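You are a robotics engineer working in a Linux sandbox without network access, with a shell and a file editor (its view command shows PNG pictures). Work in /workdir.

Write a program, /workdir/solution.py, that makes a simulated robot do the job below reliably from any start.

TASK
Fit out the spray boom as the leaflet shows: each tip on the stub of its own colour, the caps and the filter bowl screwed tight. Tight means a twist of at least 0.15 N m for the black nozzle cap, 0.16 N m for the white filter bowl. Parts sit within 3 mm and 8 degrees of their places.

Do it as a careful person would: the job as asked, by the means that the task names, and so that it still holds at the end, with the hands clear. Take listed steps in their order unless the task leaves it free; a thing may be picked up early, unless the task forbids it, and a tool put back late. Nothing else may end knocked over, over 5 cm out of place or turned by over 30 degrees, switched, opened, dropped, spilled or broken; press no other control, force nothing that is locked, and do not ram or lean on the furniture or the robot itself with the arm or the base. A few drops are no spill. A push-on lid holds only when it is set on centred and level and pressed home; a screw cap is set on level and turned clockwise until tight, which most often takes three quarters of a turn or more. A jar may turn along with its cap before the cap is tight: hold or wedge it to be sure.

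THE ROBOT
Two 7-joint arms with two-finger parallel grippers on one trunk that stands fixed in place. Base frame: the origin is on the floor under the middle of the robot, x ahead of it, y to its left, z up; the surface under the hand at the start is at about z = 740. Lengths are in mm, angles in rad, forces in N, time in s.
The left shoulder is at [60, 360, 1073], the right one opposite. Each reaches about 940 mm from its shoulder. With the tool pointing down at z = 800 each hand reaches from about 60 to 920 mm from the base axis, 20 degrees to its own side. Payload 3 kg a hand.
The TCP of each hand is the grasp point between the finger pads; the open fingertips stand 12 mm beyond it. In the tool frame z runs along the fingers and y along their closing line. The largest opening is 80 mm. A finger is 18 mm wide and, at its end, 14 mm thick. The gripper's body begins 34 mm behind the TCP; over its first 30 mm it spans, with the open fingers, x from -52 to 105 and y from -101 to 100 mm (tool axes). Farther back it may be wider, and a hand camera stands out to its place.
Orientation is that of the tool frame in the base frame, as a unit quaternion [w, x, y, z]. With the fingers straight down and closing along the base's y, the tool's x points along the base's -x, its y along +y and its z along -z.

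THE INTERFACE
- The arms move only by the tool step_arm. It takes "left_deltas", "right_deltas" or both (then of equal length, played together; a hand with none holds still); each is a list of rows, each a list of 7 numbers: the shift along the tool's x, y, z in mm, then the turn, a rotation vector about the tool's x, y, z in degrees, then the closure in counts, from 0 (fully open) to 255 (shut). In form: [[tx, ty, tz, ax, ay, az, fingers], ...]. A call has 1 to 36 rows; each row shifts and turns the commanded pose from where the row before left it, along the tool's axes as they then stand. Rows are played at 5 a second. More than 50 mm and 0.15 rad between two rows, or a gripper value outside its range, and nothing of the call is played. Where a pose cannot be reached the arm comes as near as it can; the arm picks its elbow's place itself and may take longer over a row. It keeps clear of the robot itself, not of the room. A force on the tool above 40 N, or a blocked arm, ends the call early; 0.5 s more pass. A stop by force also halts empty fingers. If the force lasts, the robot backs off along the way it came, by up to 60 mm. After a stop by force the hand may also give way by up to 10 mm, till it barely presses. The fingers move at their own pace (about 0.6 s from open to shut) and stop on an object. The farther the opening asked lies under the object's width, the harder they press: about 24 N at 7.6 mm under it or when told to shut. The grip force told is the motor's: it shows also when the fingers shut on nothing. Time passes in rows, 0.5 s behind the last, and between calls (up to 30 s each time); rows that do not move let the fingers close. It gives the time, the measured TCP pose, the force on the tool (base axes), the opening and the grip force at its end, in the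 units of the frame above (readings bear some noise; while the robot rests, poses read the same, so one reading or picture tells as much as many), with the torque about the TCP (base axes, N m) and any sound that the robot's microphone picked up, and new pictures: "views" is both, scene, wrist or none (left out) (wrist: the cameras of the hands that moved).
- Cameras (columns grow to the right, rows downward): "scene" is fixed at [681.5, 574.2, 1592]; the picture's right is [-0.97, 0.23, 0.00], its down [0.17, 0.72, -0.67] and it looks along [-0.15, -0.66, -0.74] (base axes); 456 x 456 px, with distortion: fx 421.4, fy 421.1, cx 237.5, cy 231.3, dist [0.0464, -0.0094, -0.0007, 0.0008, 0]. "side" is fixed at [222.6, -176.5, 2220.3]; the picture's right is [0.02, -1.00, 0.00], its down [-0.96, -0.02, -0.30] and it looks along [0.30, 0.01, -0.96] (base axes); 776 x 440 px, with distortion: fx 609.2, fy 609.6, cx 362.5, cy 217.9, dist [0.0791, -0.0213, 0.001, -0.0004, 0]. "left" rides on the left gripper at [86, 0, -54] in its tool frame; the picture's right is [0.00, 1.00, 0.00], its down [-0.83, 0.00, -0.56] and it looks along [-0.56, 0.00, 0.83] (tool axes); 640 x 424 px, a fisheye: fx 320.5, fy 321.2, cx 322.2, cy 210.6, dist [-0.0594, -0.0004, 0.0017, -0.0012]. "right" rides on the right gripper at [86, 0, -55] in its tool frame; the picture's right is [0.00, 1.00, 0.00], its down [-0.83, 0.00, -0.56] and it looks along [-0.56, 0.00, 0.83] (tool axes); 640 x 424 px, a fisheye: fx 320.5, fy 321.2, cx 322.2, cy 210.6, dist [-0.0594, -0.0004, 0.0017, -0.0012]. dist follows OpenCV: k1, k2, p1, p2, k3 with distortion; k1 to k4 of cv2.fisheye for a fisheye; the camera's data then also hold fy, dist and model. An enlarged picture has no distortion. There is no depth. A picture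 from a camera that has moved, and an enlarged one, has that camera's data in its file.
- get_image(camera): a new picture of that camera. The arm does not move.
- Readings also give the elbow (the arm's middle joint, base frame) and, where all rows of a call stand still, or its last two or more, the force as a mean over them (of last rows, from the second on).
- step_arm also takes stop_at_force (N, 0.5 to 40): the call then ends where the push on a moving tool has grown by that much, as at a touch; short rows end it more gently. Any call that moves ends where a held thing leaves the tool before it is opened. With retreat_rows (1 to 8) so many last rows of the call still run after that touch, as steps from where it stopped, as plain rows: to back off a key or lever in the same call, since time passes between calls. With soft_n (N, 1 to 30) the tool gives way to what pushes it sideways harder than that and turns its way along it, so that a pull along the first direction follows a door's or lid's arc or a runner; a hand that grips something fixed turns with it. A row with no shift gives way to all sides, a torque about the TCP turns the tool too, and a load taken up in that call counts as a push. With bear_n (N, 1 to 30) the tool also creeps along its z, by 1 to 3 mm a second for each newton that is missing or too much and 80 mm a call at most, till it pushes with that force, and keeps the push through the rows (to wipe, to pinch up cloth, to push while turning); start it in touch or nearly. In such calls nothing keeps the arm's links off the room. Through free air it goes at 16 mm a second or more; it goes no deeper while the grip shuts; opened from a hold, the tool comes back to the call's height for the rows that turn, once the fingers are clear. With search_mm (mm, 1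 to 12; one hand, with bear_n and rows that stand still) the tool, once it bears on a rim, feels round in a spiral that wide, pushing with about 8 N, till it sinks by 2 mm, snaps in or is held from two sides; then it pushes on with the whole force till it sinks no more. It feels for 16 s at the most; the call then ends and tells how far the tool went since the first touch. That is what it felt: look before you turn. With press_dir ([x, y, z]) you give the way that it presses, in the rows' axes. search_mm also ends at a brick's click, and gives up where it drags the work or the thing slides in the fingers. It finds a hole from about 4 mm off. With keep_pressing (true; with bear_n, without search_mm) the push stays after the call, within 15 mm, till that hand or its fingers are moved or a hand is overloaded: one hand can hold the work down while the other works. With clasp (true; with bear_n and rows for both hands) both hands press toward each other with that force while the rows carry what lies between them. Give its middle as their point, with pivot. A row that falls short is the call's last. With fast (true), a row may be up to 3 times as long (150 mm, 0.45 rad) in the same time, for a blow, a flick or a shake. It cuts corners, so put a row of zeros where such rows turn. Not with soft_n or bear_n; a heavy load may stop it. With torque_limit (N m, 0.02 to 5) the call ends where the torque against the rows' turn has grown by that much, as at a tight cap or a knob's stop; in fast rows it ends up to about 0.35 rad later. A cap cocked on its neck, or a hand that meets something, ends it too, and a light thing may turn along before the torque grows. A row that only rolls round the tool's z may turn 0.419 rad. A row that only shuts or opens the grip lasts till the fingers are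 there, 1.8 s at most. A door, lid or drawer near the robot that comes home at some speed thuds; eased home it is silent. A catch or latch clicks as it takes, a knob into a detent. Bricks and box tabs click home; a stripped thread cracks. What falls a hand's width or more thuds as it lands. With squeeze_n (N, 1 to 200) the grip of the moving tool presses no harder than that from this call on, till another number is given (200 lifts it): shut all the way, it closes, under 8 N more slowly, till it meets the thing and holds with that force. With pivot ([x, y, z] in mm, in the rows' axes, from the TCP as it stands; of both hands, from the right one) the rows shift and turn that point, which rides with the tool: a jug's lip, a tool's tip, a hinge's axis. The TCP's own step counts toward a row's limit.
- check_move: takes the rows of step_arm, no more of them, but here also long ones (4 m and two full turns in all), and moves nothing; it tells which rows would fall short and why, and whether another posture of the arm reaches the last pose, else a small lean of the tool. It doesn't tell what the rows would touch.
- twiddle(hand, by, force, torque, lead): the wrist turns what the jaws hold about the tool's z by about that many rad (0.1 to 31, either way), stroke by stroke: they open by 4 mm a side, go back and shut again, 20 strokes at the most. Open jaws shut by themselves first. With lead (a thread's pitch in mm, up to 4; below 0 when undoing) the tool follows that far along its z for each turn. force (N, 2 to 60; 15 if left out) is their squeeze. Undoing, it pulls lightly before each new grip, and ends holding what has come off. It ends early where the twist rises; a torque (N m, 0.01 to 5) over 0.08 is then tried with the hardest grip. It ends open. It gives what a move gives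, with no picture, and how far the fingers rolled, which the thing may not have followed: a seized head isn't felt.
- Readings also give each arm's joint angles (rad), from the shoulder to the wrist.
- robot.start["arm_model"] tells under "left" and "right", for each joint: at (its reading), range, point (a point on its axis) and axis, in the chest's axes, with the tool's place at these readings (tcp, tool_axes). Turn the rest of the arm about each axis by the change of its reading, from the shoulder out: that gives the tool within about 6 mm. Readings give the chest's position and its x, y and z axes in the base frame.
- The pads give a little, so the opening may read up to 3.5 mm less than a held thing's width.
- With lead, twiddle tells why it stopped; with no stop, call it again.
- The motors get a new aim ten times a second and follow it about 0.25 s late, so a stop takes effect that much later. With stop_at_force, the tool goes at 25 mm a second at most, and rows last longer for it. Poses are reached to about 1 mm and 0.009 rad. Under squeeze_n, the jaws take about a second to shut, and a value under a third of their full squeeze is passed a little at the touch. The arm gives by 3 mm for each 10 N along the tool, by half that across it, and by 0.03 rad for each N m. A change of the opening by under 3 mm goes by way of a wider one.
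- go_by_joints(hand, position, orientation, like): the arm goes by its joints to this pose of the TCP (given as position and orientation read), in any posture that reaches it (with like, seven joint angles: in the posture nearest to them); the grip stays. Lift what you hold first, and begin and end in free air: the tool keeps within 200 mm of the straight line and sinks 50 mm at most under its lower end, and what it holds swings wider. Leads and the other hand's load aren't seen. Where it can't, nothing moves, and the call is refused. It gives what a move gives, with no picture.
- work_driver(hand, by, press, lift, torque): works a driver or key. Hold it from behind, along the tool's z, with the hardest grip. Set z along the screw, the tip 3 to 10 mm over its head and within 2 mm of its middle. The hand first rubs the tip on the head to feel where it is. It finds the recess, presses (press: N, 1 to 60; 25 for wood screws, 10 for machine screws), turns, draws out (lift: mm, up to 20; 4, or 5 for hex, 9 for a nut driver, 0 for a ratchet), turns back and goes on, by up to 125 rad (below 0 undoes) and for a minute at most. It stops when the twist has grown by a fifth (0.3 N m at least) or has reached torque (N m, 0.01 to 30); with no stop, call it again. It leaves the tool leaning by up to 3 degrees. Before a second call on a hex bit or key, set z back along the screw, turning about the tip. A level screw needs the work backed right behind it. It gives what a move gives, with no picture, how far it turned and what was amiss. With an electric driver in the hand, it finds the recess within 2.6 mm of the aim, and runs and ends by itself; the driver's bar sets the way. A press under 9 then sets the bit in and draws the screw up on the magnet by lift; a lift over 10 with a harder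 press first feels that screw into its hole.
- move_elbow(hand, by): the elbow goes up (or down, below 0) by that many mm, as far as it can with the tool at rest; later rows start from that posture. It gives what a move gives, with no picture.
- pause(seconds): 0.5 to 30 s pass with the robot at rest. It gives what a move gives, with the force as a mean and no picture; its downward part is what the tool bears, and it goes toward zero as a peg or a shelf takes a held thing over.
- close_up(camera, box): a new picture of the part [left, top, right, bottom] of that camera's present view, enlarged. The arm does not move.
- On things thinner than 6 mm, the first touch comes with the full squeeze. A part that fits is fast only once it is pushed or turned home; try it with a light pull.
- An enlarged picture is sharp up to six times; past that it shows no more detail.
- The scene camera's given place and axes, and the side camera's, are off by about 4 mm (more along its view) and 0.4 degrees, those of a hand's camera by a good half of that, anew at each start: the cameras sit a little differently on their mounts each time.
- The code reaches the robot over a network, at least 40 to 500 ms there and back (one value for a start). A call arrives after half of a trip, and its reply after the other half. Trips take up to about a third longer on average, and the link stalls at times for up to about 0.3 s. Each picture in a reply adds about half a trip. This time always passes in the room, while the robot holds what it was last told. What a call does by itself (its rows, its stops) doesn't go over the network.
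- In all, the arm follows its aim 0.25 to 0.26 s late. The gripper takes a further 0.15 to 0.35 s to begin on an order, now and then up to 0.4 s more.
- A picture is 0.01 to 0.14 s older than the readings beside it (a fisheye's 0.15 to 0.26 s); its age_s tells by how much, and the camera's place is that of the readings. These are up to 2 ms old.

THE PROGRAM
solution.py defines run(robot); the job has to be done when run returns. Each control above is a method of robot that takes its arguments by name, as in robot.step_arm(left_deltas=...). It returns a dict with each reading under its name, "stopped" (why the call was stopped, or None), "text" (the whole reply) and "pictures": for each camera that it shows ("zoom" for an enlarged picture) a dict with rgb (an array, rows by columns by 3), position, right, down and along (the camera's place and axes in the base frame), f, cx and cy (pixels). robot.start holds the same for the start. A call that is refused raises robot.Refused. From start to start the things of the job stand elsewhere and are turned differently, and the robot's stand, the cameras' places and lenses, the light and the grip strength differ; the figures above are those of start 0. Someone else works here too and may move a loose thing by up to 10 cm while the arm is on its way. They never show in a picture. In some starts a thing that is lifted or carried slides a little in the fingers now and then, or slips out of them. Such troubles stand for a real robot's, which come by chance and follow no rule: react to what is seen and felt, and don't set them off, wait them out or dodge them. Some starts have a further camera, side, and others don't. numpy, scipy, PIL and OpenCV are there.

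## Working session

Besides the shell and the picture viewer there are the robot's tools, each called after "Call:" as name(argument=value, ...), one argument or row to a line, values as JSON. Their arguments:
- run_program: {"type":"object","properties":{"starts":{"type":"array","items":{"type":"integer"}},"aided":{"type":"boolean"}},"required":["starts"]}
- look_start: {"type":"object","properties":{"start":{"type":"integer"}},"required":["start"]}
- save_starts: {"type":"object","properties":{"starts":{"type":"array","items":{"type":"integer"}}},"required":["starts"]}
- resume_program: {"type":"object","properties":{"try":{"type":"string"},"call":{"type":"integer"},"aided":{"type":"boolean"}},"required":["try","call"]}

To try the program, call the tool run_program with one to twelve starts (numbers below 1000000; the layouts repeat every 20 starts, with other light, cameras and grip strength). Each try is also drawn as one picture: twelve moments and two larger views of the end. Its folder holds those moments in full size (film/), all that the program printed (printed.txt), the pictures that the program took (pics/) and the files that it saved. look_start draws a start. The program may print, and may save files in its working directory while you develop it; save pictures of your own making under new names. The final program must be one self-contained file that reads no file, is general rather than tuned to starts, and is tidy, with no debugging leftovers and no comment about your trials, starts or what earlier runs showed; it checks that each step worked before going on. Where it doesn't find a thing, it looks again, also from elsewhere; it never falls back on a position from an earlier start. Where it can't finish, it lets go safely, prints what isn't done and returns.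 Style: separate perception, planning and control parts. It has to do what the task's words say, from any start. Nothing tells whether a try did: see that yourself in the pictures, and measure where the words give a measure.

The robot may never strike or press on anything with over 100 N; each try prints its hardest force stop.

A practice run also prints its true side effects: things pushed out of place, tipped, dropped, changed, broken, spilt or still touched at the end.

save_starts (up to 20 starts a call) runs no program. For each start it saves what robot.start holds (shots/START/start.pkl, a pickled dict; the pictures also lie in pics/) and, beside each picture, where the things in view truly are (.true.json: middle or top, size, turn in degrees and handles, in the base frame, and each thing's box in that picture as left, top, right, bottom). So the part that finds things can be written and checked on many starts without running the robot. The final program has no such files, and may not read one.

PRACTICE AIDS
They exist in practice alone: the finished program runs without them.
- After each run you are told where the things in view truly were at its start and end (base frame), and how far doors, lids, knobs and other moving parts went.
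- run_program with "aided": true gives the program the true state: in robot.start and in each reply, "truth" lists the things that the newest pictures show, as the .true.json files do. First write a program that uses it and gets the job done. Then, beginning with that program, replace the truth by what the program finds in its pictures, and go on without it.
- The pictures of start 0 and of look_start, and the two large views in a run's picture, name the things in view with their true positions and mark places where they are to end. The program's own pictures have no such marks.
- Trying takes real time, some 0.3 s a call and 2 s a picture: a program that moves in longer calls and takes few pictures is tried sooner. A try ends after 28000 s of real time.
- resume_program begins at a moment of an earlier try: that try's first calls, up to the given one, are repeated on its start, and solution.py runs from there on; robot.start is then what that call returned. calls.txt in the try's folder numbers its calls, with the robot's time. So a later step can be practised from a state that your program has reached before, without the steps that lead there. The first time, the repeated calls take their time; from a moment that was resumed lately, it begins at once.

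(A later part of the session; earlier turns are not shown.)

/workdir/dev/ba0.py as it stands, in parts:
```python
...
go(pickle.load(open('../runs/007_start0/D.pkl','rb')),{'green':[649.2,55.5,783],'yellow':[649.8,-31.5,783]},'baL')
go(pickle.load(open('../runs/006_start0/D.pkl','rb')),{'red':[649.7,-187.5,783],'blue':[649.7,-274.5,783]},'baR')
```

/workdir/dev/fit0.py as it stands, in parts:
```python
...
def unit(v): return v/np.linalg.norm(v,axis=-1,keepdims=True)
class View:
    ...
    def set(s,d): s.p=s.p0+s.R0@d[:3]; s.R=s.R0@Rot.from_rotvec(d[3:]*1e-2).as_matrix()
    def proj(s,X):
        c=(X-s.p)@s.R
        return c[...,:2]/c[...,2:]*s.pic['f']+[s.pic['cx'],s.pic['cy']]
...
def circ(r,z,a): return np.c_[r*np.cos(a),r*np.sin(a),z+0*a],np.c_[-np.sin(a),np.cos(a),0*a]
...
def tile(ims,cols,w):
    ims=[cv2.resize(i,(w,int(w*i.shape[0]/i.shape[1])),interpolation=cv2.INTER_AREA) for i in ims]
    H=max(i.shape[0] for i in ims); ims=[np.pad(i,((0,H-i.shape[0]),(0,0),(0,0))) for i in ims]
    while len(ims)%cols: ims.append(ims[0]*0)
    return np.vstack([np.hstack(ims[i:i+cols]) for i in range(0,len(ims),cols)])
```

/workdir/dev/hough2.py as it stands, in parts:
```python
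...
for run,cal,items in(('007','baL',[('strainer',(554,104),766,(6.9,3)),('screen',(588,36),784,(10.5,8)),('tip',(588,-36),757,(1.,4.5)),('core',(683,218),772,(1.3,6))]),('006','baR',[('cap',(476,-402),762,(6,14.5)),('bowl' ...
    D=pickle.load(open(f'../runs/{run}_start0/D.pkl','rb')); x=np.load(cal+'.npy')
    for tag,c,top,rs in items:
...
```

```bash
cd /workdir/dev; cat > colstat.py <<'EOF'
from fit0 import *
import glob,re,json
np.set_printoptions(precision=2,suppress=True,linewidth=150)
S={}
def feat(rgb): 
    l=np.log(rgb.astype(float)+4); return np.stack([l[...,0]-l[...,1],l[...,2]-l[...,1],l.mean(-1)],-1)
def truth(n):
    T={}
    for f in glob.glob(f'../shots/{n}/pics/*.true.json'):
        for t in json.load(open(f))['things']: T[(t['name'],*t['centre'])]=t
    return list(T.values())
RR={'strainer':(5,26),'core':(3.8,12),'tip':(7.4,9),'cap':(11,22),'screen':(9.3,44),'bowl':(10,54)}
if __name__=='__main__':
  for f in sorted(glob.glob('../runs/01[01]_start*/D.pkl')):
    n=int(re.findall(r'start(\d+)',f)[0]); T=truth(n)
    for h,z in pickle.load(open(f,'rb')):
        v=View(z); F=feat(v.rgb); ref=np.median(F[:560].reshape(-1,3),0)
        S.setdefault('table_abs',[]).append(ref)
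        for t in T:
            k=t['name'].split()[-1]
            if k not in RR or t['tilt']>5: continue
            r,zz=RR[k]; c=np.array([*t['centre'][:2],t['foot_top_z'][0]])
            def samp(r,zz):
                u=v.proj(c+circ(r,zz,np.linspace(0,6.28,24))[0]).round().astype(int)
                return np.median(F[u[:,1],u[:,0]],0) if (u>0).all() and (u<580).all() else None
            a,b=samp(r,zz),samp(r+18,0)
            if a is None or b is None: continue
            S.setdefault(k if k!='tip' else t['name'].split()[0],[]).append(np.r_[a-ref,a[2]-b[2]])
            S.setdefault('wood' if k=='core' else 'table',[]).append(b-ref)
            if k=='core': S.setdefault('core-wood',[]).append(a-b)
  for k,v in S.items(): print(f'{k:10s}',len(v),*[np.percentile(np.array(v)[:,i],[1,10,50,90,99]) for i in range(len(v[0]))])
EOF
python3 colstat.py
cat > leaf.py <<'EOF'
from fit0 import *
np.set_printoptions(precision=2,suppress=True,linewidth=150)
for run in ('011_start9','011_start4','011_start1'):
    D=pickle.load(open(f'../runs/{run}/D.pkl','rb')); V=[View(z) for h,z in D]
    a,b=V[3],V[9]; s=cv2.SIFT_create()
    (ka,da),(kb,db)=[s.detectAndCompute(v.rgb[:590],None) for v in (a,b)]
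    P=[]
    for m,n in cv2.BFMatcher().knnMatch(da,db,2):
        if m.distance<.8*n.distance:
            d=[unit(v.R@np.r_[(np.array(k.pt)-[v.pic['cx'],v.pic['cy']])/v.pic['f'],1]) for v,k in((a,ka[m.queryIdx]),(b,kb[m.trainIdx]))]
            t,res=np.linalg.lstsq(np.c_[d[0],-d[1]],b.p-a.p,rcond=None)[:2]
            if res<25: P.append(a.p+t[0]*d[0])
    P=np.array(P); P=P[(P[:,0]>820)&(P[:,2]>748)]; print(run,P[np.argsort(P[:,0])][::max(1,len(P)//8)].round().tolist())
EOF
python3 leaf.py
```

```text
table_abs  180 [-0.    0.02  0.08  0.11  0.14] [-0.3  -0.26 -0.2  -0.16 -0.12] [4.61 4.74 4.87 5.03 5.16]
strainer   102 [-0.07 -0.05 -0.04 -0.02 -0.01] [0.02 0.07 0.11 0.13 0.14] [-0.22 -0.05  0.24  0.47  0.58] [-0.09 -0.04  0.26  0.4   0.51]
table      316 [-0.01 -0.01  0.    0.01  0.19] [-0.25 -0.02 -0.01  0.01  0.03] [-0.84 -0.26 -0.03  0.11  0.21]
core       114 [0.15 0.18 0.2  0.21 0.23] [-0.72 -0.7  -0.65 -0.5  -0.3 ] [-0.78 -0.69 -0.49 -0.2  -0.09] [-0.48 -0.43 -0.31 -0.15 -0.04]
wood       114 [0.15 0.16 0.18 0.21 0.21] [-0.3  -0.3  -0.27 -0.22 -0.19] [-0.52 -0.36 -0.13  0.01  0.07]
core-wood  114 [-0.02 -0.    0.01  0.03  0.04] [-0.43 -0.42 -0.39 -0.25 -0.01] [-0.48 -0.43 -0.31 -0.15 -0.04]
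screen     26 [0.06 0.23 0.49 0.53 0.57] [-0.98 -0.92 -0.67 -0.08  0.01] [-0.83 -0.55 -0.34 -0.21 -0.16] [-0.67 -0.46 -0.3  -0.15  0.05]
yellow     27 [0.11 0.13 0.14 0.17 0.17] [-2.64 -1.94 -1.59 -1.26 -0.7 ] [-0.85 -0.8  -0.5  -0.22  0.07] [-0.8  -0.62 -0.45 -0.24 -0.07]
red        28 [0.87 0.96 1.19 1.3  1.38] [-0.05 -0.02  0.02  0.09  0.1 ] [-1.21 -0.91 -0.7  -0.49 -0.45] [-0.83 -0.8  -0.67 -0.51 -0.46]
green      31 [-1.21 -1.17 -1.04 -0.79 -0.51] [-0.45 -0.42 -0.39 -0.32 -0.18] [-1.02 -0.84 -0.58 -0.41 -0.17] [-0.76 -0.71 -0.56 -0.39 -0.27]
cap        81 [-0.07 -0.06 -0.04 -0.03 -0.02] [0.09 0.11 0.14 0.16 0.18] [-1.39 -1.31 -1.07 -0.84 -0.63] [-1.17 -1.12 -1.   -0.68 -0.04]
blue       21 [-0.73 -0.68 -0.59 -0.49 -0.28] [0.62 0.74 0.81 0.87 0.88] [-0.75 -0.63 -0.52 -0.39 -0.2 ] [-0.66 -0.6  -0.5  -0.39 -0.28]
011_start9 [[830.0, -42.0, 812.0], [852.0, -70.0, 776.0], [853.0, -26.0, 780.0], [857.0, -130.0, 783.0], [874.0, -73.0, 814.0], [875.0, -110.0, 813.0], [876.0, -142.0, 813.0], [877.0, -92.0, 818.0], [879.0, -75.0, 824.0]]
011_start4 [[853.0, -0.0, 760.0], [857.0, -31.0, 765.0], [862.0, -21.0, 776.0], [874.0, -72.0, 790.0], [875.0, -106.0, 790.0], [877.0, -88.0, 795.0], [880.0, -91.0, 800.0], [888.0, -36.0, 818.0]]
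011_start1 [[867.0, -102.0, 818.0], [887.0, -97.0, 779.0], [891.0, -20.0, 787.0], [892.0, -113.0, 789.0], [894.0, -9.0, 794.0], [895.0, -32.0, 794.0], [896.0, -6.0, 797.0], [897.0, -6.0, 799.0], [898.0, -37.0, 798.0]]
```

```bash
cd /workdir; ls runs/018_start0/pics | head -5; grep -h -o '{"name": "[a-z ]*\(bowl\|board\|strip\|leaflet\|boom\)[^}]*}' -r runs/018_start0/pics shots/*/pics | sed 's/"box.*//' | sort | uniq | head; cat > dev/boomfit.py <<'EOF'
from fit0 import *
import glob
D=pickle.load(open('../runs/012_start0/D.pkl','rb')); x=np.load('baL.npy')
v=View(D[28][3]); v.set(x[:6])
D2=pickle.load(open('../runs/010_start0/D.pkl','rb'))
ims=[]
def ortho(v,z,x0,x1,y0,y1,k):
    X,Y=np.meshgrid(np.arange(x1,x0,-1/k),np.arange(y1,y0,-1/k),indexing='ij'); u=v.proj(np.dstack([X,Y,X*0+z])).astype(np.float32)
    im=cv2.remap(v.rgb,u[...,0],u[...,1],cv2.INTER_CUBIC)[...,::-1].copy()
    for xx in range(-60,81,20): cv2.putText(im,'-%d'%xx,(0,int((x1-649.8-xx)*k)+4),0,.4,(0,255,255))
    for yy in range(0,221,20): cv2.putText(im,'|%d'%yy,(int((y1+109.6-yy)*k)-2,im.shape[0]-4),0,.4,(0,255,255))
    cv2.putText(im,'z=%d'%z,(40,20),0,.6,(0,255,255)); return im
V=[View(z) for h,z in D2 if h=='left']
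for w in V: w.set(x[:6]); print(w.p)
for z in (748,766,781):
    ims+= [ortho(w,z,595,725,-140,115,2.5) for w in (v,V[2],V[3])]
cv2.imwrite('m.png',tile(ims,3,638))
EOF
cd dev; python3 boomfit.py
```

```text
196_zoom.json
196_zoom.png
201_right.json
201_right.png
203_right.json
[ 372.37404163  399.07662447 1070.09914339]
[ 372.67472076  211.07493882 1071.79846219]
[ 373.27501494   21.47444657 1071.3978173 ]
[ 622.875536     20.77585033 1069.69332652]
[ 623.37560225  211.86999688 1071.20157113]
[ 623.47424448  401.48218769 1071.88996839]
```

View /workdir/dev/m.png

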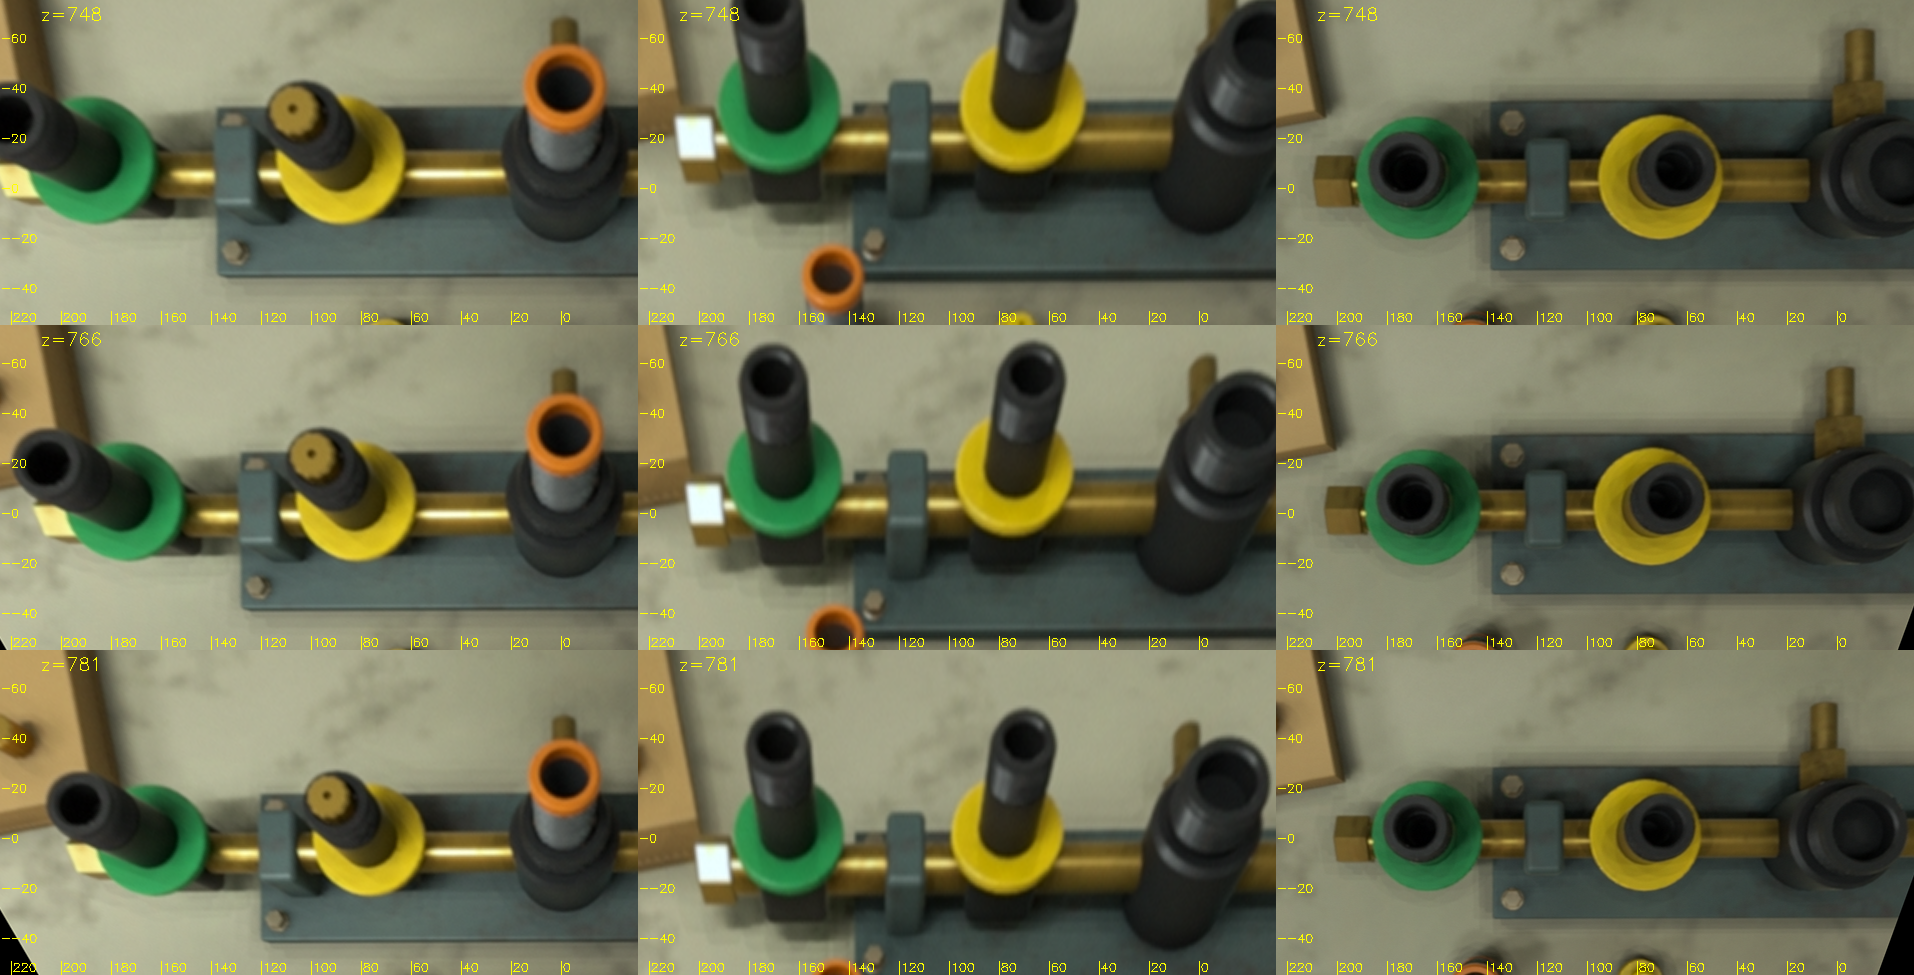

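```bash
mkdir -p /workdir/src; cd /workdir/src; cat > a_things.py <<'EOF'
"""Fit out the spray boom: strainers, cores, tips, caps, filter screen and bowl.

Lengths are in mm and angles in degrees, in the base frame, unless a name says otherwise.
The file has five parts: the things, perception, planning, control and the job itself.
"""
from dataclasses import dataclass, field, replace

import cv2
import numpy as np
from scipy.optimize import least_squares
from scipy.spatial.transform import Rotation

# ======================================================================================
# The things
# ======================================================================================

TABLE = 740.0
UP = np.array([0.0, 0.0, 1.0])


def unit(v):
    return v / np.maximum(np.linalg.norm(v, axis=-1, keepdims=True), 1e-9)


def heading(angle):
    return np.array([np.cos(np.radians(angle)), np.sin(np.radians(angle)), 0.0])


def bearing(v):
    return float(np.degrees(np.arctan2(v[1], v[0])))


def wrap(angle):
    return (angle + 180.0) % 360.0 - 180.0


class Shape:
    """A solid of revolution, given by its half section as (radius, height above the foot)."""

    GRID, BELOW = 10, 40

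    def __init__(self, section, rims, walls, bands=(), lying=90.0, rights_from=0.0):
        self.section = np.array(section, float)
        self.rims = rims                    # (radius, height, weight) of the sharp circles
        self.walls = walls                  # (radius, from, to, weight) of the cylinders
        self.bands = bands                  # (radius, from, to) where the fingers may hold it
        self.lying = lying                  # lean of its axis when it lies on its side
        self.rights_from = rights_from      # let go at a smaller lean, it falls on its foot
        self.radius, self.height = self.section.max(0)
        solid = np.zeros((110 * self.GRID, 30 * self.GRID), np.uint8)
        outline = (self.section + [0, self.BELOW]) * self.GRID
        cv2.fillPoly(solid, [np.round(outline).astype(np.int32)], 1)
        self.solid = cv2.erode(solid, np.ones((5, 5))).astype(bool)

    def contains(self, points):
        row = np.clip((points[..., 2] + self.BELOW) * self.GRID, 0, len(self.solid) - 1)
        column = np.minimum(np.hypot(points[..., 0], points[..., 1]) * self.GRID, self.solid.shape[1] - 1)
        return self.solid[row.astype(int), column.astype(int)]

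    def depth(self, axis):
        """How far the lowest point lies under the middle of the foot."""
        return float(np.max(self.section @ [np.hypot(axis[0], axis[1]), -axis[2]]))


STRAINER = Shape(
    section=[(0, 0), (4.9, 0), (4.9, 3), (4.7, 3), (4.7, 18), (6.9, 18), (6.9, 26), (3.3, 26), (3.3, 21), (0, 21)],
    rims=[(6.9, 25.9, 1), (3.3, 26, 1), (6.9, 18.2, 1), (4.9, 0.2, 1), (4.9, 3, 1)],
    walls=[(6.9, 18.5, 25.5, 1), (4.7, 3.5, 17.5, 1)],
    bands=[(6.9, 17.5, 26)], lying=83.0, rights_from=12.0)
CORE = Shape(
    section=[(1.4, 0), (6.6, 0), (6.6, 11), (5.7, 12), (1.4, 12)],
    rims=[(1.4, 12, 3), (5.7, 12, 0.7), (6.6, 11, 0.7), (6.6, 0.2, 0.7), (1.4, 0, 2)],
    walls=[(6.8, 0.5, 10.5, 1)],
    bands=[(6.8, 4.0, 11.5)], rights_from=30.0)
TIP = Shape(
    section=[(7.4, 0), (9.5, 0), (9.5, 9), (5.6, 9), (5.6, 16), (4.2, 17.3), (1.1, 17.3), (1.1, 6.5), (7.4, 6.5)],
    rims=[(1.1, 17.3, 1.5), (4.2, 17.3, 0.6), (5.6, 16, 1), (9.5, 8.8, 1), (9.5, 0.2, 1), (7.4, 0, 1)],
    walls=[(9.5, 0.5, 8.5, 1), (5.6, 9.5, 15.5, 1)],
    bands=[(9.5, 1.8, 9), (5.6, 10, 16)], lying=121.0, rights_from=47.0)
CAP = Shape(
    section=[(12.4, 0), (15.6, 0), (15.6, 21), (14.8, 22), (6.2, 22), (6.2, 19), (12.4, 19)],
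    rims=[(6.2, 22, 2), (15.3, 21.6, 1), (15.6, 0.3, 1), (12.4, 0, 1)],
    walls=[(15.8, 1, 20.5, 1)],
    bands=[(15.8, 7, 21)], rights_from=40.0)
SCREEN = Shape(
    section=[(7.9, 0), (10.9, 0), (10.9, 5), (10.4, 5), (10.4, 39), (10.9, 39), (10.9, 43), (9.9, 44), (7.9, 44)],
    rims=[(7.9, 44, 1), (9.9, 44, 0.7), (10.9, 43, 1), (10.9, 39, 1), (10.9, 5, 1), (10.9, 0.8, 1), (7.9, 0, 1)],
    walls=[(10.4, 6, 38, 1)],
    bands=[(10.9, 29, 43)], rights_from=18.0)
BOWL = Shape(
    section=[(17.4, 0), (21.2, 0), (21.2, 14), (21, 14), (21, 51), (18, 54), (0, 54), (0, 50), (17.4, 50)],
    rims=[(18, 54, 1), (21, 51, 1), (21.2, 0.3, 0.7), (17.4, 0, 1)],
    walls=[(21, 15, 50, 1)],
    bands=[(21, 33, 50)], rights_from=22.0)

# The sockets of the boom have their heights from the mouth.
STUB = Shape(
    section=[(0, -36), (22, -36), (22, -33), (12, -33), (12, -2.3), (10.75, 0), (8.1, 0), (7.3, -1), (7.3, -14), (0, -14)],
    rims=[(22, -33.4, 1), (22, -36, 0.5), (12, -33, 0.7), (10.75, 0, 1), (8.1, 0, 1), (12, -2.3, 0.7)],
    walls=[(12, -32, -12, 1)])
NECK = Shape(
    section=[(0, -38), (22, -38), (22, -17), (20, -15), (17, -15), (17, -2), (15.6, 0), (12.4, 0), (11.4, -1),
             (11.4, -10), (0, -10)],
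    rims=[(15.6, 0, 1), (12.4, 0, 1), (17, -2, 0.7), (22, -17, 0.7), (20, -15, 0.5)],
    walls=[(17, -14, -3, 0.7)])
STUB_MOUTH, NECK_MOUTH, RING = TABLE + 76, TABLE + 62, TABLE + 43
COLOURS = ("green", "yellow", "red", "blue")


@dataclass(frozen=True)
class Kind:
    name: str
    shape: Shape
    colour: str
    seat: float             # height of its foot over the socket's mouth once it is fitted
    meets: float            # ... and when it first comes level with what is already there
    rests: float = None     # ... and, for a screwed part, when it only sits on the thread


KINDS = {kind.name: kind for kind in [
    Kind("strainer", STRAINER, "white", -32.0, 0.0),
    Kind("core", CORE, "brass", -6.0, 0.0),
    *(Kind(colour + " tip", TIP, colour, 0.0, 6.0) for colour in COLOURS),
    Kind("cap", CAP, "black", -10.0, 17.5, rests=-6.0),
    Kind("screen", SCREEN, "orange", -10.0, 0.0),
    Kind("bowl", BOWL, "white", -14.0, 34.0, rests=-10.0)]}


@dataclass(eq=False)
class Pose:
    """Where a round thing is: the middle of its foot and the direction from foot to top."""
    foot: np.ndarray
    axis: np.ndarray = field(default_factory=UP.copy)

    def at(self, height):
        return self.foot + height * self.axis

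    @property
    def lean(self):
        return float(np.degrees(np.arccos(np.clip(self.axis[2], -1, 1))))


@dataclass(eq=False)
class Part:
    kind: Kind
    pose: Pose
    score: float = 0.0

    @property
    def middle(self):
        return self.pose.at(self.kind.shape.height / 2)


def resting(shape, middle, floor, lean=0.0, direction=0.0):
    """The pose of a shape that rests on a floor, with its middle over a point."""
    axis = np.sin(np.radians(lean)) * heading(direction) + np.cos(np.radians(lean)) * UP
    foot = np.asarray(middle, float) - axis * shape.height / 2
    foot[2] = floor + shape.depth(axis)
    return Pose(foot, axis)
EOF
cat > b_perception.py <<'EOF'


# ======================================================================================
# Perception
# ======================================================================================

class View:
    """A picture with its camera; mount is the camera's calibrated offset (mm, then rad)."""

    def __init__(self, picture, mount=None):
        self.picture = picture
        self.rgb = picture["rgb"]
        self.focal = picture["f"]
        self.tones = np.sqrt(self.rgb.astype(np.float32) + 8) * 16
        self.smooth = cv2.GaussianBlur(self.tones, (0, 0), 1.0)
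        self.adjust(np.zeros(6) if mount is None else mount)

    def adjust(self, mount):
        given = Rotation.from_matrix(np.c_[self.picture["right"], self.picture["down"], self.picture["along"]])
        self.eye = self.picture["position"] + given.apply(mount[:3])
        self.axes = (given * Rotation.from_rotvec(mount[3:])).as_matrix()

    def project(self, points):
        return pixels(self.picture, (points - self.eye) @ self.axes)

    def shows(self, points, border=3):
        uv = self.project(points)
        return ((uv >= border) & (uv < np.array(self.rgb.shape[1::-1]) - border)).all(-1)

    def slide(self, point, height):
        """The point at that height on the line of sight through a point."""
        return self.eye + (point - self.eye) * (height - self.eye[2]) / (point[2] - self.eye[2])


def pixels(lens, local):
    """Pixels of points given in a camera's own axes."""
    flat = local[..., :2] / np.maximum(local[..., 2:], 1e-3)
    if lens.get("model") == "fisheye":
        tangent = np.maximum(np.linalg.norm(flat, axis=-1, keepdims=True), 1e-9)
        angle = np.arctan(tangent)
        flat = flat / tangent * angle * np.polyval([*lens["dist"][::-1], 1], angle ** 2)
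    return flat * [lens["f"], lens.get("fy", lens["f"])] + [lens["cx"], lens["cy"]]


def sample(image, uv):
    uv = uv.astype(np.float32)
    return cv2.remap(image, uv[..., 0], uv[..., 1], cv2.INTER_LINEAR, borderMode=cv2.BORDER_REPLICATE)


# ---- Shapes: finding a known solid by its edges

def outline(view, shape, pose, cover=None):
    """The edges of a shape that the camera sees: points, tangents and weights.

    cover is (shape, point) of a solid on the same axis that hides some of it.
    """
    to_eye = view.eye - pose.foot
    front = unit(to_eye - (to_eye @ pose.axis) * pose.axis + [1e-6, 2e-6, 3e-6])
    frame = np.array([front, np.cross(pose.axis, front), pose.axis])
    eye = frame @ to_eye
    spacing = shape.radius / 12
    pieces = []
    for radius, height, weight in shape.rims:
        a = np.linspace(0, 2 * np.pi, max(16, int(2 * np.pi * radius / spacing)), endpoint=False)
        pieces.append(np.c_[radius * np.cos(a), radius * np.sin(a), height + 0 * a,
                            -np.sin(a), np.cos(a), 0 * a, weight + 0 * a])
    for radius, low, high, weight in shape.walls:
        if eye[0] > 1.5 * radius:
            x = radius ** 2 / eye[0]
            heights = np.arange(low, high, spacing * np.linalg.norm(eye) / eye[0])
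            for y in np.sqrt(radius ** 2 - x ** 2) * np.array([-1, 1]):
                pieces.append(np.array([[x, y, z, 0, 0, 1, weight] for z in heights]))
    edges = np.vstack(pieces)
    rays = edges[:, None, :3] + unit(eye - edges[:, :3])[:, None] * np.geomspace(0.5, 70, 36)[:, None]
    hidden = shape.contains(rays).any(1)
    if cover is not None:
        hidden |= cover[0].contains(rays - frame @ (cover[1] - pose.foot)).any(1)
    edges = edges[~hidden]
    return pose.foot + edges[:, :3] @ frame, edges[:, 3:6] @ frame, edges[:, 6]


def across(view, points, tangents):
    """Pixels of edge points, and the directions across the edge there."""
    uv = view.project(points)
    along = unit(view.project(points + 0.01 * tangents) - uv)
    return uv, np.c_[-along[:, 1], along[:, 0]]


def search(view, shape, poses, span, cover=None, level=True):
    """The best of some poses, each shifted by up to span, and its score (1: all edges there).

    The shift is level, or else square to the line of sight.
    """
    middle = poses[0].at(shape.height / 2)
    scale = np.linalg.norm(view.project(middle + view.axes[:, 0]) - view.project(middle))
    zoom = min(1.5, 26 / shape.radius / scale)
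    shifts = int(np.ceil(span * scale * zoom))
    half = shifts + int((np.ptp(shape.section[:, 1]) + shape.radius + 25) * scale * zoom)
    corner = view.project(middle) - half / zoom
    grid = np.dstack(np.meshgrid(*[np.arange(2 * half + 1.0)] * 2)) / zoom + corner
    patch = sample(cv2.GaussianBlur(view.tones, (0, 0), max(0.6, 0.7 / zoom)), grid)
    down, right = np.gradient(patch, axis=(0, 1))
    xx, yy, xy = (right * right).sum(2), (down * down).sum(2), (right * down).sum(2)
    slant = np.array([xx - yy, 2 * xy]) / (xx + yy + 12)
    windows = np.lib.stride_tricks.sliding_window_view(slant, (2 * shifts + 1,) * 2, (1, 2))
    best, best_score = poses[0], -1.0
    for pose in poses:
        points, tangents, weights = outline(view, shape, pose, cover)
        if len(points) < 10:
            continue
        uv, normals = across(view, points, tangents)
        x, y = np.clip(np.round((uv - corner) * zoom).astype(int) - shifts, 0, windows.shape[1] - 1).T
        wanted = np.array([normals[:, 0] ** 2 - normals[:, 1] ** 2, 2 * normals.prod(1)]) * weights / weights.sum()
        scores = np.tensordot(wanted.astype(np.float32), windows[:, y, x], 2)
        row, column = np.unravel_index(scores.argmax(), scores.shape)
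        if scores[row, column] > best_score:
            centre = points.mean(0)
            plane = np.eye(3)[:2] if level else np.linalg.svd([centre - view.eye])[2][1:]
            rate = (view.project(centre + plane) - view.project(centre)).T
            step = np.linalg.solve(rate, np.array([column - shifts, row - shifts]) / zoom) @ plane
            best, best_score = Pose(pose.foot + step, pose.axis), float(scores[row, column])
    return best, best_score


def nearest_edges(view, points, tangents, reach):
    """For model edges, the picture's edges within reach (pixels), with how sure each is."""
    uv, normals = across(view, points, tangents)
    offsets = np.arange(-np.ceil(reach) - 2, np.ceil(reach) + 3)
    profile = sample(view.smooth, uv[:, None] + normals[:, None] * offsets[:, None])
    strength = np.linalg.norm(profile[:, 2:] - profile[:, :-2], axis=2) / 2
    before, here, after = strength[:, :-2], strength[:, 1:-1], strength[:, 2:]
    peaks = ((here >= before) & (here > after)) * here * np.exp(-(offsets[2:-2] / reach) ** 2)
    pick = np.arange(len(uv)), peaks.argmax(1)
    a, b, c = before[pick], here[pick], after[pick]
    offset = offsets[2:-2][pick[1]] + np.clip(0.5 * (a - c) / np.minimum(a - 2 * b + c, -1e-6), -0.5, 0.5)
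    sure = (peaks[pick] > 0) * view.shows(points) * b ** 2 / (b ** 2 + 9)
    return uv + normals * offset[:, None], normals, sure


def refine(view, shape, pose, shifts, turns=(), cover=None):
    """Fit a pose closely to the picture's edges.

    shifts (mm) and turns (rotation vectors, rad) are the ways in which it may move, each as long
    as it is likely to be off.
    """
    shifts, turns = np.reshape(shifts, (-1, 3)), np.reshape(turns, (-1, 3))
    start, pivot = pose, pose.at(shape.height / 2)
    scale = np.linalg.norm(view.project(pivot + view.axes[:, 0]) - view.project(pivot))

    def posed(amounts):
        turn = Rotation.from_rotvec(amounts[len(shifts):] @ turns)
        return Pose(pivot + turn.apply(start.foot - pivot) + amounts[:len(shifts)] @ shifts, turn.apply(start.axis))

    amounts = np.zeros(len(shifts) + len(turns))
    for reach in np.maximum(np.array([0.09, 0.07, 0.05, 0.04, 0.04, 0.04]) * shape.radius ** 0.5 * 3 * scale, 1.5):
        points, tangents, weights = outline(view, shape, pose, cover)
        if len(points) < 10:
            break
        found, normals, sure = nearest_edges(view, points, tangents, reach)
        uv = view.project(points)
        miss = ((found - uv) * normals).sum(1)
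        motions = [*shifts[:, None], *(np.cross(turn, points - pivot) for turn in turns)]
        rates = np.array([((view.project(points + 0.01 * m) - uv) * normals).sum(1) * 100 for m in motions]).T
        trust = weights * sure ** 2 / (1 + (2 * miss / reach) ** 2) / (0.3 * scale) ** 2
        amounts = amounts + np.linalg.solve((rates.T * trust) @ rates + np.eye(len(amounts)),
                                            rates.T @ (trust * miss) - amounts)
        pose = posed(amounts)
    return pose
EOF
cat > ../dev/t_fit.py <<'EOF'
import sys,pickle,time
exec(open('../src/a_things.py').read()+open('../src/b_perception.py').read())
from fit0 import tile,ori_ if False else tile
EOF
cat > ../dev/util.py <<'EOF'
import sys,pickle,time,glob,re,json,os
import numpy as np,cv2
np.set_printoptions(precision=2,suppress=True,linewidth=170)
def load(*names):
    import types
    m=types.ModuleType('sol'); sys.modules['sol']=m
    fs=sorted(glob.glob('/workdir/src/[a-z]_*.py'))
    exec(compile(''.join(open(f).read() for f in fs),'sol','exec'),m.__dict__); return m
def tile(ims,cols,w):
    ims=[cv2.resize(i,(w,int(w*i.shape[0]/i.shape[1])),interpolation=cv2.INTER_AREA) for i in ims]
    H=max(i.shape[0] for i in ims); ims=[np.pad(i,((0,H-i.shape[0]),(0,0),(0,0))) for i in ims]
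    while len(ims)%cols: ims.append(ims[0]*0)
    return np.vstack([np.hstack(ims[i:i+cols]) for i in range(0,len(ims),cols)])
def draw(v,X,txt='',col=(255,255,0),im=None):
    if im is None: im=v.rgb[...,::-1].copy()
    for u in v.project(X):
        if 0<=u[0]<639 and 0<=u[1]<639: cv2.circle(im,(int(u[0]*16),int(u[1]*16)),18,col,-1,cv2.LINE_AA,4)
    cv2.putText(im,txt,(5,30),0,1,(0,255,255),2)
    return im
def truth(n):
    T={}
    for f in glob.glob(f'/workdir/shots/{n%20}/pics/*.true.json'):
        for t in json.load(open(f))['things']: T[(t['name'],*t['centre'])]=t
    return list(T.values())
EOF
cat > ../dev/t_fit.py <<'EOF'
from util import *
S=load()
cal={'left':np.load('baL.npy')[:6]*[1,1,1,.01,.01,.01],'right':np.load('baR.npy')[:6]*[1,1,0,.01,.01,.01]}
K={'strainer':(S.STRAINER,740),'core':(S.CORE,760),'tip':(S.TIP,740),'cap':(S.CAP,740),'screen':(S.SCREEN,740),'bowl':(S.BOWL,740)}
for c in S.COLOURS: K[c]=(S.STUB,816)
K['neck']=(S.NECK,802)
ims=[]
for run in ('006','007','014','015'):
    for tag,h,P,z,r in pickle.load(open(f'../runs/{run}_start0/D.pkl','rb')):
        k=tag.replace('_pre','')
        if k not in K: continue
        sh,fl=K[k]; v=S.View(z,cal[h]); t=time.time()
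        p,sc=S.search(v,sh,[S.Pose(np.array([P[0],P[1],fl],float))],10)
        a=S.refine(v,sh,p,np.diag([2,2,.01])); b=S.refine(v,sh,a,np.diag([3,3,3]))
        print(f'{tag:12s}',h[0],'%.2f'%sc,p.foot[:2],a.foot[:2],'free',b.foot,'d %.0f'%np.linalg.norm(v.eye-a.foot),'%.2fs'%(time.time()-t))
        ims.append(draw(v,S.outline(v,sh,a)[0],tag))
print(len(ims)); cv2.imwrite('m.png',tile(ims,9,220))
EOF
cd ../dev; python3 t_fit.py
```

```text
green        l 0.65 [650.55  55.49] [650.01  55.35] free [650.01  55.35 816.  ] d 152 0.10s
green        l 0.63 [649.5   55.49] [649.9   55.24] free [650.    55.05 815.64] d 152 0.09s
green        l 0.72 [649.06  54.56] [649.99  55.24] free [649.92  55.15 815.83] d 155 0.10s
green        l 0.79 [650.02  55.67] [649.83  55.67] free [649.83  55.7  815.95] d 156 0.11s
green        l 0.79 [650.02  55.67] [649.84  55.68] free [649.84  55.7  815.97] d 156 0.11s
green        l 0.79 [650.02  55.67] [649.81  55.64] free [649.81  55.66 815.96] d 156 0.10s
green        l 0.80 [650.02  55.67] [649.82  55.67] free [649.82  55.68 815.98] d 156 0.08s
green        l 0.80 [650.02  55.67] [649.82  55.66] free [649.82  55.68 815.97] d 156 0.09s
neck         l 0.23 [ 665.72 -107.86] [ 665.72 -107.86] free [ 665.72 -107.86  802.  ] d 157 0.13s
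neck         l 0.23 [ 665.94 -106.3 ] [ 665.94 -106.3 ] free [ 665.94 -106.3   802.  ] d 156 0.13s
neck         l 0.23 [ 665.01 -113.06] [ 665.01 -113.06] free [ 665.01 -113.06  802.  ] d 159 0.14s
neck         l 0.23 [ 666.01 -105.78] [ 666.01 -105.78] free [ 666.01 -105.78  802.  ] d 156 0.15s
yellow       l 0.04 [668.53 -20.11] [668.53 -20.11] free [668.53 -20.11 816.  ] d 128 0.11s
yellow       l 0.04 [667.89 -27.62] [667.89 -27.62] free [667.89 -27.62 816.  ] d 127 0.11s
strainer     l 0.00 [554.6  106.24] [554.6  106.24] free [554.6  106.24 740.  ] d 265 0.16s
strainer     l 0.00 [549.68  99.68] [549.68  99.68] free [549.68  99.68 740.  ] d 263 0.12s
screen       l 0.00 [582.96  32.46] [582.96  32.46] free [582.96  32.46 740.  ] d 223 0.13s
screen       l 0.00 [582.9   32.89] [582.9   32.89] free [582.9   32.89 740.  ] d 223 0.13s
tip          l 0.00 [587.19 -30.89] [587.19 -30.89] free [587.19 -30.89 740.  ] d 211 0.10s
tip          l 0.00 [598.11 -36.55] [598.11 -36.55] free [598.11 -36.55 740.  ] d 208 0.13s
core         l 0.11 [683.25 217.99] [683.25 217.99] free [683.25 217.99 760.  ] d 316 0.17s
core         l 0.11 [682.3  207.97] [682.3  207.97] free [682.3  207.97 760.  ] d 307 0.17s
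red          r 0.58 [ 650.55 -187.89] [ 650.52 -187.46] free [ 649.42 -187.58  817.7 ] d 153 0.10s
red          r 0.72 [ 649.73 -187.2 ] [ 649.88 -187.39] free [ 649.86 -188.64  817.57] d 164 0.10s
red          r 0.58 [ 649.75 -187.36] [ 650.24 -187.78] free [ 649.75 -186.95  817.68] d 151 0.10s
red          r 0.86 [ 650.34 -188.56] [ 650.09 -187.63] free [ 649.92 -187.72  817.78] d 154 0.11s
red          r 0.48 [ 651.44 -187.71] [ 651.47 -187.38] free [ 648.81 -187.59  817.17] d 158 0.10s
blue         r 0.66 [ 650.51 -274.57] [ 650.44 -274.71] free [ 649.5  -274.67  817.55] d 154 0.09s
blue         r 0.72 [ 650.57 -274.34] [ 650.1  -274.47] free [ 650.11 -275.63  817.73] d 155 0.09s
blue         r 0.82 [ 649.85 -274.12] [ 650.17 -274.96] free [ 649.8  -274.17  817.57] d 158 0.10s
blue         r 0.89 [ 650.31 -274.68] [ 650.01 -274.93] free [ 649.87 -274.93  817.69] d 154 0.10s
blue         r 0.59 [ 651.46 -274.25] [ 651.34 -274.55] free [ 648.73 -274.52  817.08] d 159 0.09s
cap          r 0.71 [ 476.   -401.41] [ 476.23 -401.65] free [ 475.58 -401.65  740.83] d 219 0.07s
cap          r 0.67 [ 476.   -400.83] [ 475.68 -401.71] free [ 475.63 -401.73  740.18] d 222 0.07s
cap          r 0.74 [ 477.16 -402.01] [ 476.99 -401.75] free [ 473.17 -401.83  741.98] d 217 0.08s
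bowl         r 0.37 [ 767.24 -571.96] [ 767.28 -572.45] free [ 769.43 -573.43  736.93] d 232 0.09s
bowl         r 0.41 [ 768.4  -572.05] [ 768.21 -572.39] free [ 768.93 -572.57  738.23] d 232 0.09s
bowl         r 0.23 [ 766.73 -572.11] [ 766.92 -572.03] free [ 772.01 -573.38  736.41] d 223 0.09s
green        l 0.79 [649.76  55.27] [649.85  55.44] free [649.84  55.44 816.01] d 174 0.10s
green        l 0.68 [650.05  54.86] [649.78  55.45] free [649.89  55.26 815.62] d 173 0.09s
green        l 0.74 [649.63  54.84] [649.66  55.47] free [649.61  55.4  815.84] d 173 0.10s
green        l 0.73 [650.65  54.96] [649.88  55.34] free [649.76  55.34 815.8 ] d 177 0.10s
green        l 0.64 [649.54  55.72] [649.88  55.68] free [649.87  55.43 815.83] d 174 0.09s
green        l 0.77 [649.66  54.89] [649.95  55.41] free [649.97  55.46 815.92] d 179 0.08s
green        l 0.86 [649.19  55.45] [649.74  55.42] free [649.82  55.45 815.35] d 173 0.09s
green        l 0.68 [648.75  55.65] [649.67  55.31] free [649.7   55.31 815.99] d 179 0.09s
green        l 0.81 [649.77  55.09] [649.73  55.43] free [649.7   55.43 816.04] d 265 0.09s
neck         l 0.71 [ 649.95 -109.11] [ 650.01 -109.48] free [ 650.17 -109.47  801.75] d 186 0.09s
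neck         l 0.63 [ 649.83 -109.01] [ 650.07 -109.39] free [ 650.05 -109.66  801.53] d 187 0.09s
neck         l 0.64 [ 648.77 -109.51] [ 649.79 -109.59] free [ 649.89 -109.84  801.28] d 186 0.10s
neck         l 0.71 [ 648.78 -109.18] [ 650.29 -109.53] free [ 650.48 -109.53  801.91] d 184 0.10s
yellow       l 0.79 [649.84 -31.45] [649.98 -31.39] free [649.96 -31.38 816.05] d 174 0.10s
yellow       l 0.72 [650.28 -31.29] [649.79 -31.75] free [649.8  -31.55 816.33] d 179 0.09s
strainer     l 0.75 [554.   104.52] [553.78 104.49] free [555.38 104.52 737.54] d 220 0.15s
strainer     l 0.95 [553.49 104.25] [553.53 104.12] free [553.43 104.12 740.77] d 222 0.12s
strainer     l 0.76 [554.   104.53] [553.48 104.54] free [554.37 104.53 739.68] d 244 0.23s
screen       l 0.79 [587.51  36.4 ] [587.73  36.17] free [587.25  36.16 740.68] d 229 0.15s
screen       l 0.88 [587.59  36.4 ] [587.65  36.44] free [587.57  36.44 740.61] d 229 0.19s
screen       l 0.84 [588.    36.41] [588.01  36.43] free [585.7   36.43 740.76] d 248 0.23s
tip          l 0.88 [587.56 -35.64] [587.62 -35.83] free [587.77 -35.83 739.75] d 216 0.15s
tip          l 0.92 [587.63 -35.64] [587.85 -35.7 ] free [587.78 -35.7  740.58] d 217 0.14s
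tip          l 0.79 [588.   -35.64] [587.89 -35.51] free [589.04 -35.52 739.54] d 243 0.11s
core         l 0.75 [682.7  218.25] [682.66 218.26] free [680.91 218.26 762.63] d 215 0.12s
core         l 0.58 [682.75 218.  ] [682.93 218.  ] free [682.24 218.04 764.53] d 214 0.12s
core         l 0.80 [682.31 218.25] [682.48 218.29] free [681.04 218.29 760.56] d 241 0.10s
strainer_pre l 0.74 [554.7  103.89] [554.45 104.  ] free [555.02 104.02 739.29] d 151 0.15s
core_pre     l 0.72 [684.39 217.7 ] [684.23 217.59] free [682.07 217.64 762.64] d 139 0.14s
tip_pre      l 0.80 [588.27 -36.06] [588.43 -36.02] free [587.55 -36.02 740.6 ] d 123 0.12s
screen_pre   l 0.82 [588.1  36.3] [588.12  36.24] free [587.08  36.22 741.35] d 162 0.18s
cap_pre      r 0.70 [ 477.97 -401.23] [ 477.86 -401.26] free [ 475.54 -401.35  742.27] d 144 0.08s
bowl_pre     r 0.68 [ 766.28 -574.45] [ 766.38 -574.17] free [ 769.5  -574.91  736.62] d 177 0.08s
bowl_pre     r 0.71 [ 767.82 -571.73] [ 768.38 -571.43] free [ 769.46 -574.67  735.42] d 185 0.07s
72
```

```bash
cd /workdir/dev; cat > t_fit2.py <<'EOF'
from util import *
S=load()
cal={'left':np.load('baL.npy')[:6]*[1,1,1,.01,.01,.01],'right':np.load('baR.npy')[:6]*[1,1,0,.01,.01,.01]}
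# recalibrate the right camera on its stub views
D=pickle.load(open('../runs/006_start0/D.pkl','rb'))
V=[(t,S.View(z),S.Pose(np.array([650,-187.5 if t=='red' else -274.7,816.]))) for t,h,P,z,r in D if t in('red','blue')]
m=cal['right']
for it in range(3):
    obs=[]
    for t,v,p in V:
        v.adjust(m); q=S.refine(v,S.STUB,S.search(v,S.STUB,[p],6)[0],np.diag([3,3,3.])); obs.append((q.foot-v.eye)@v.axes)
    def res(x):
        o=[]
        for (t,v,p),c in zip(V,obs):
            v.adjust(x[:6]); e=v.eye+v.axes@c-np.r_[x[6:8] if t=='red' else x[8:10],816]; d=S.unit(v.axes@c); o+=[*((e-.8*d*(d@e))/.05)]
        return np.r_[o,x[:3]/3,x[3:6]/.005]
    s=S.least_squares(res,np.r_[m,650,-187.5,650,-274.7]); m=s.x[:6]; print(s.x*[1,1,1,100,100,100,1,1,1,1],s.fun.std())
cal['right']=m; pickle.dump(cal,open('cal0.pkl','wb'))
K={'strainer':(S.STRAINER,740),'core':(S.CORE,760),'tip':(S.TIP,740),'cap':(S.CAP,740),'screen':(S.SCREEN,740),'bowl':(S.BOWL,740)}
ims=[]
for run in ('012','014','015'):
    for tag,h,P,z,r in pickle.load(open(f'../runs/{run}_start0/D.pkl','rb')):
        k=tag.replace('_pre','')
        if k not in K or run=='014' and k!='cap': continue
        sh,fl=K[k]; v=S.View(z,cal[h]); t=time.time()
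        p,sc=S.search(v,sh,[S.Pose(np.array([P[0],P[1],fl],float))],10)
        a=S.refine(v,sh,p,np.diag([2,2,.01])); b=S.refine(v,sh,a,np.diag([3,3,3]))
        print(f'{tag:12s}',h[0],'%.2f'%sc,p.foot[:2],a.foot[:2],'free',b.foot,'d %.0f'%np.linalg.norm(v.eye-a.foot),'%.2fs'%(time.time()-t))
        ims.append(draw(v,S.outline(v,sh,a)[0],tag)[90:550,90:550])
print(len(ims)); cv2.imwrite('m.png',tile(ims,4,480))
EOF
python3 t_fit2.py
```

```text
[   2.18   -0.84    1.81   -0.48   -0.83    0.73  650.15 -187.69  650.04 -274.75] 1.7856098289229032
[   2.66   -0.93    1.82   -0.54   -1.11    1.32  650.22 -187.64  650.02 -274.71] 1.9161476882923376
[   2.96   -0.96    1.81   -0.56   -1.3     1.7   650.27 -187.61  650.   -274.69] 2.023482273351222
strainer_pre l 0.74 [553.72 104.4 ] [553.7  104.17] free [555.02 104.23 738.2 ] d 154 0.15s
core_pre     l 0.71 [682.8  218.45] [682.7  218.38] free [681.18 218.39 761.94] d 142 0.13s
tip_pre      l 0.88 [587.6 -35.7] [587.76 -35.6 ] free [587.84 -35.6  739.9 ] d 138 0.09s
screen_pre   l 0.66 [587.11  36.3 ] [587.34  36.37] free [587.02  36.37 740.4 ] d 164 0.12s
cap_pre      r 0.72 [ 476.46 -401.82] [ 476.84 -401.36] free [ 475.79 -401.34  741.04] d 142 0.08s
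bowl_pre     r 0.63 [ 766.29 -574.43] [ 765.85 -573.77] free [ 768.41 -574.38  736.96] d 175 0.08s
bowl_pre     r 0.65 [ 767.23 -572.1 ] [ 766.77 -572.52] free [ 768.9  -574.83  734.95] d 183 0.09s
7
```

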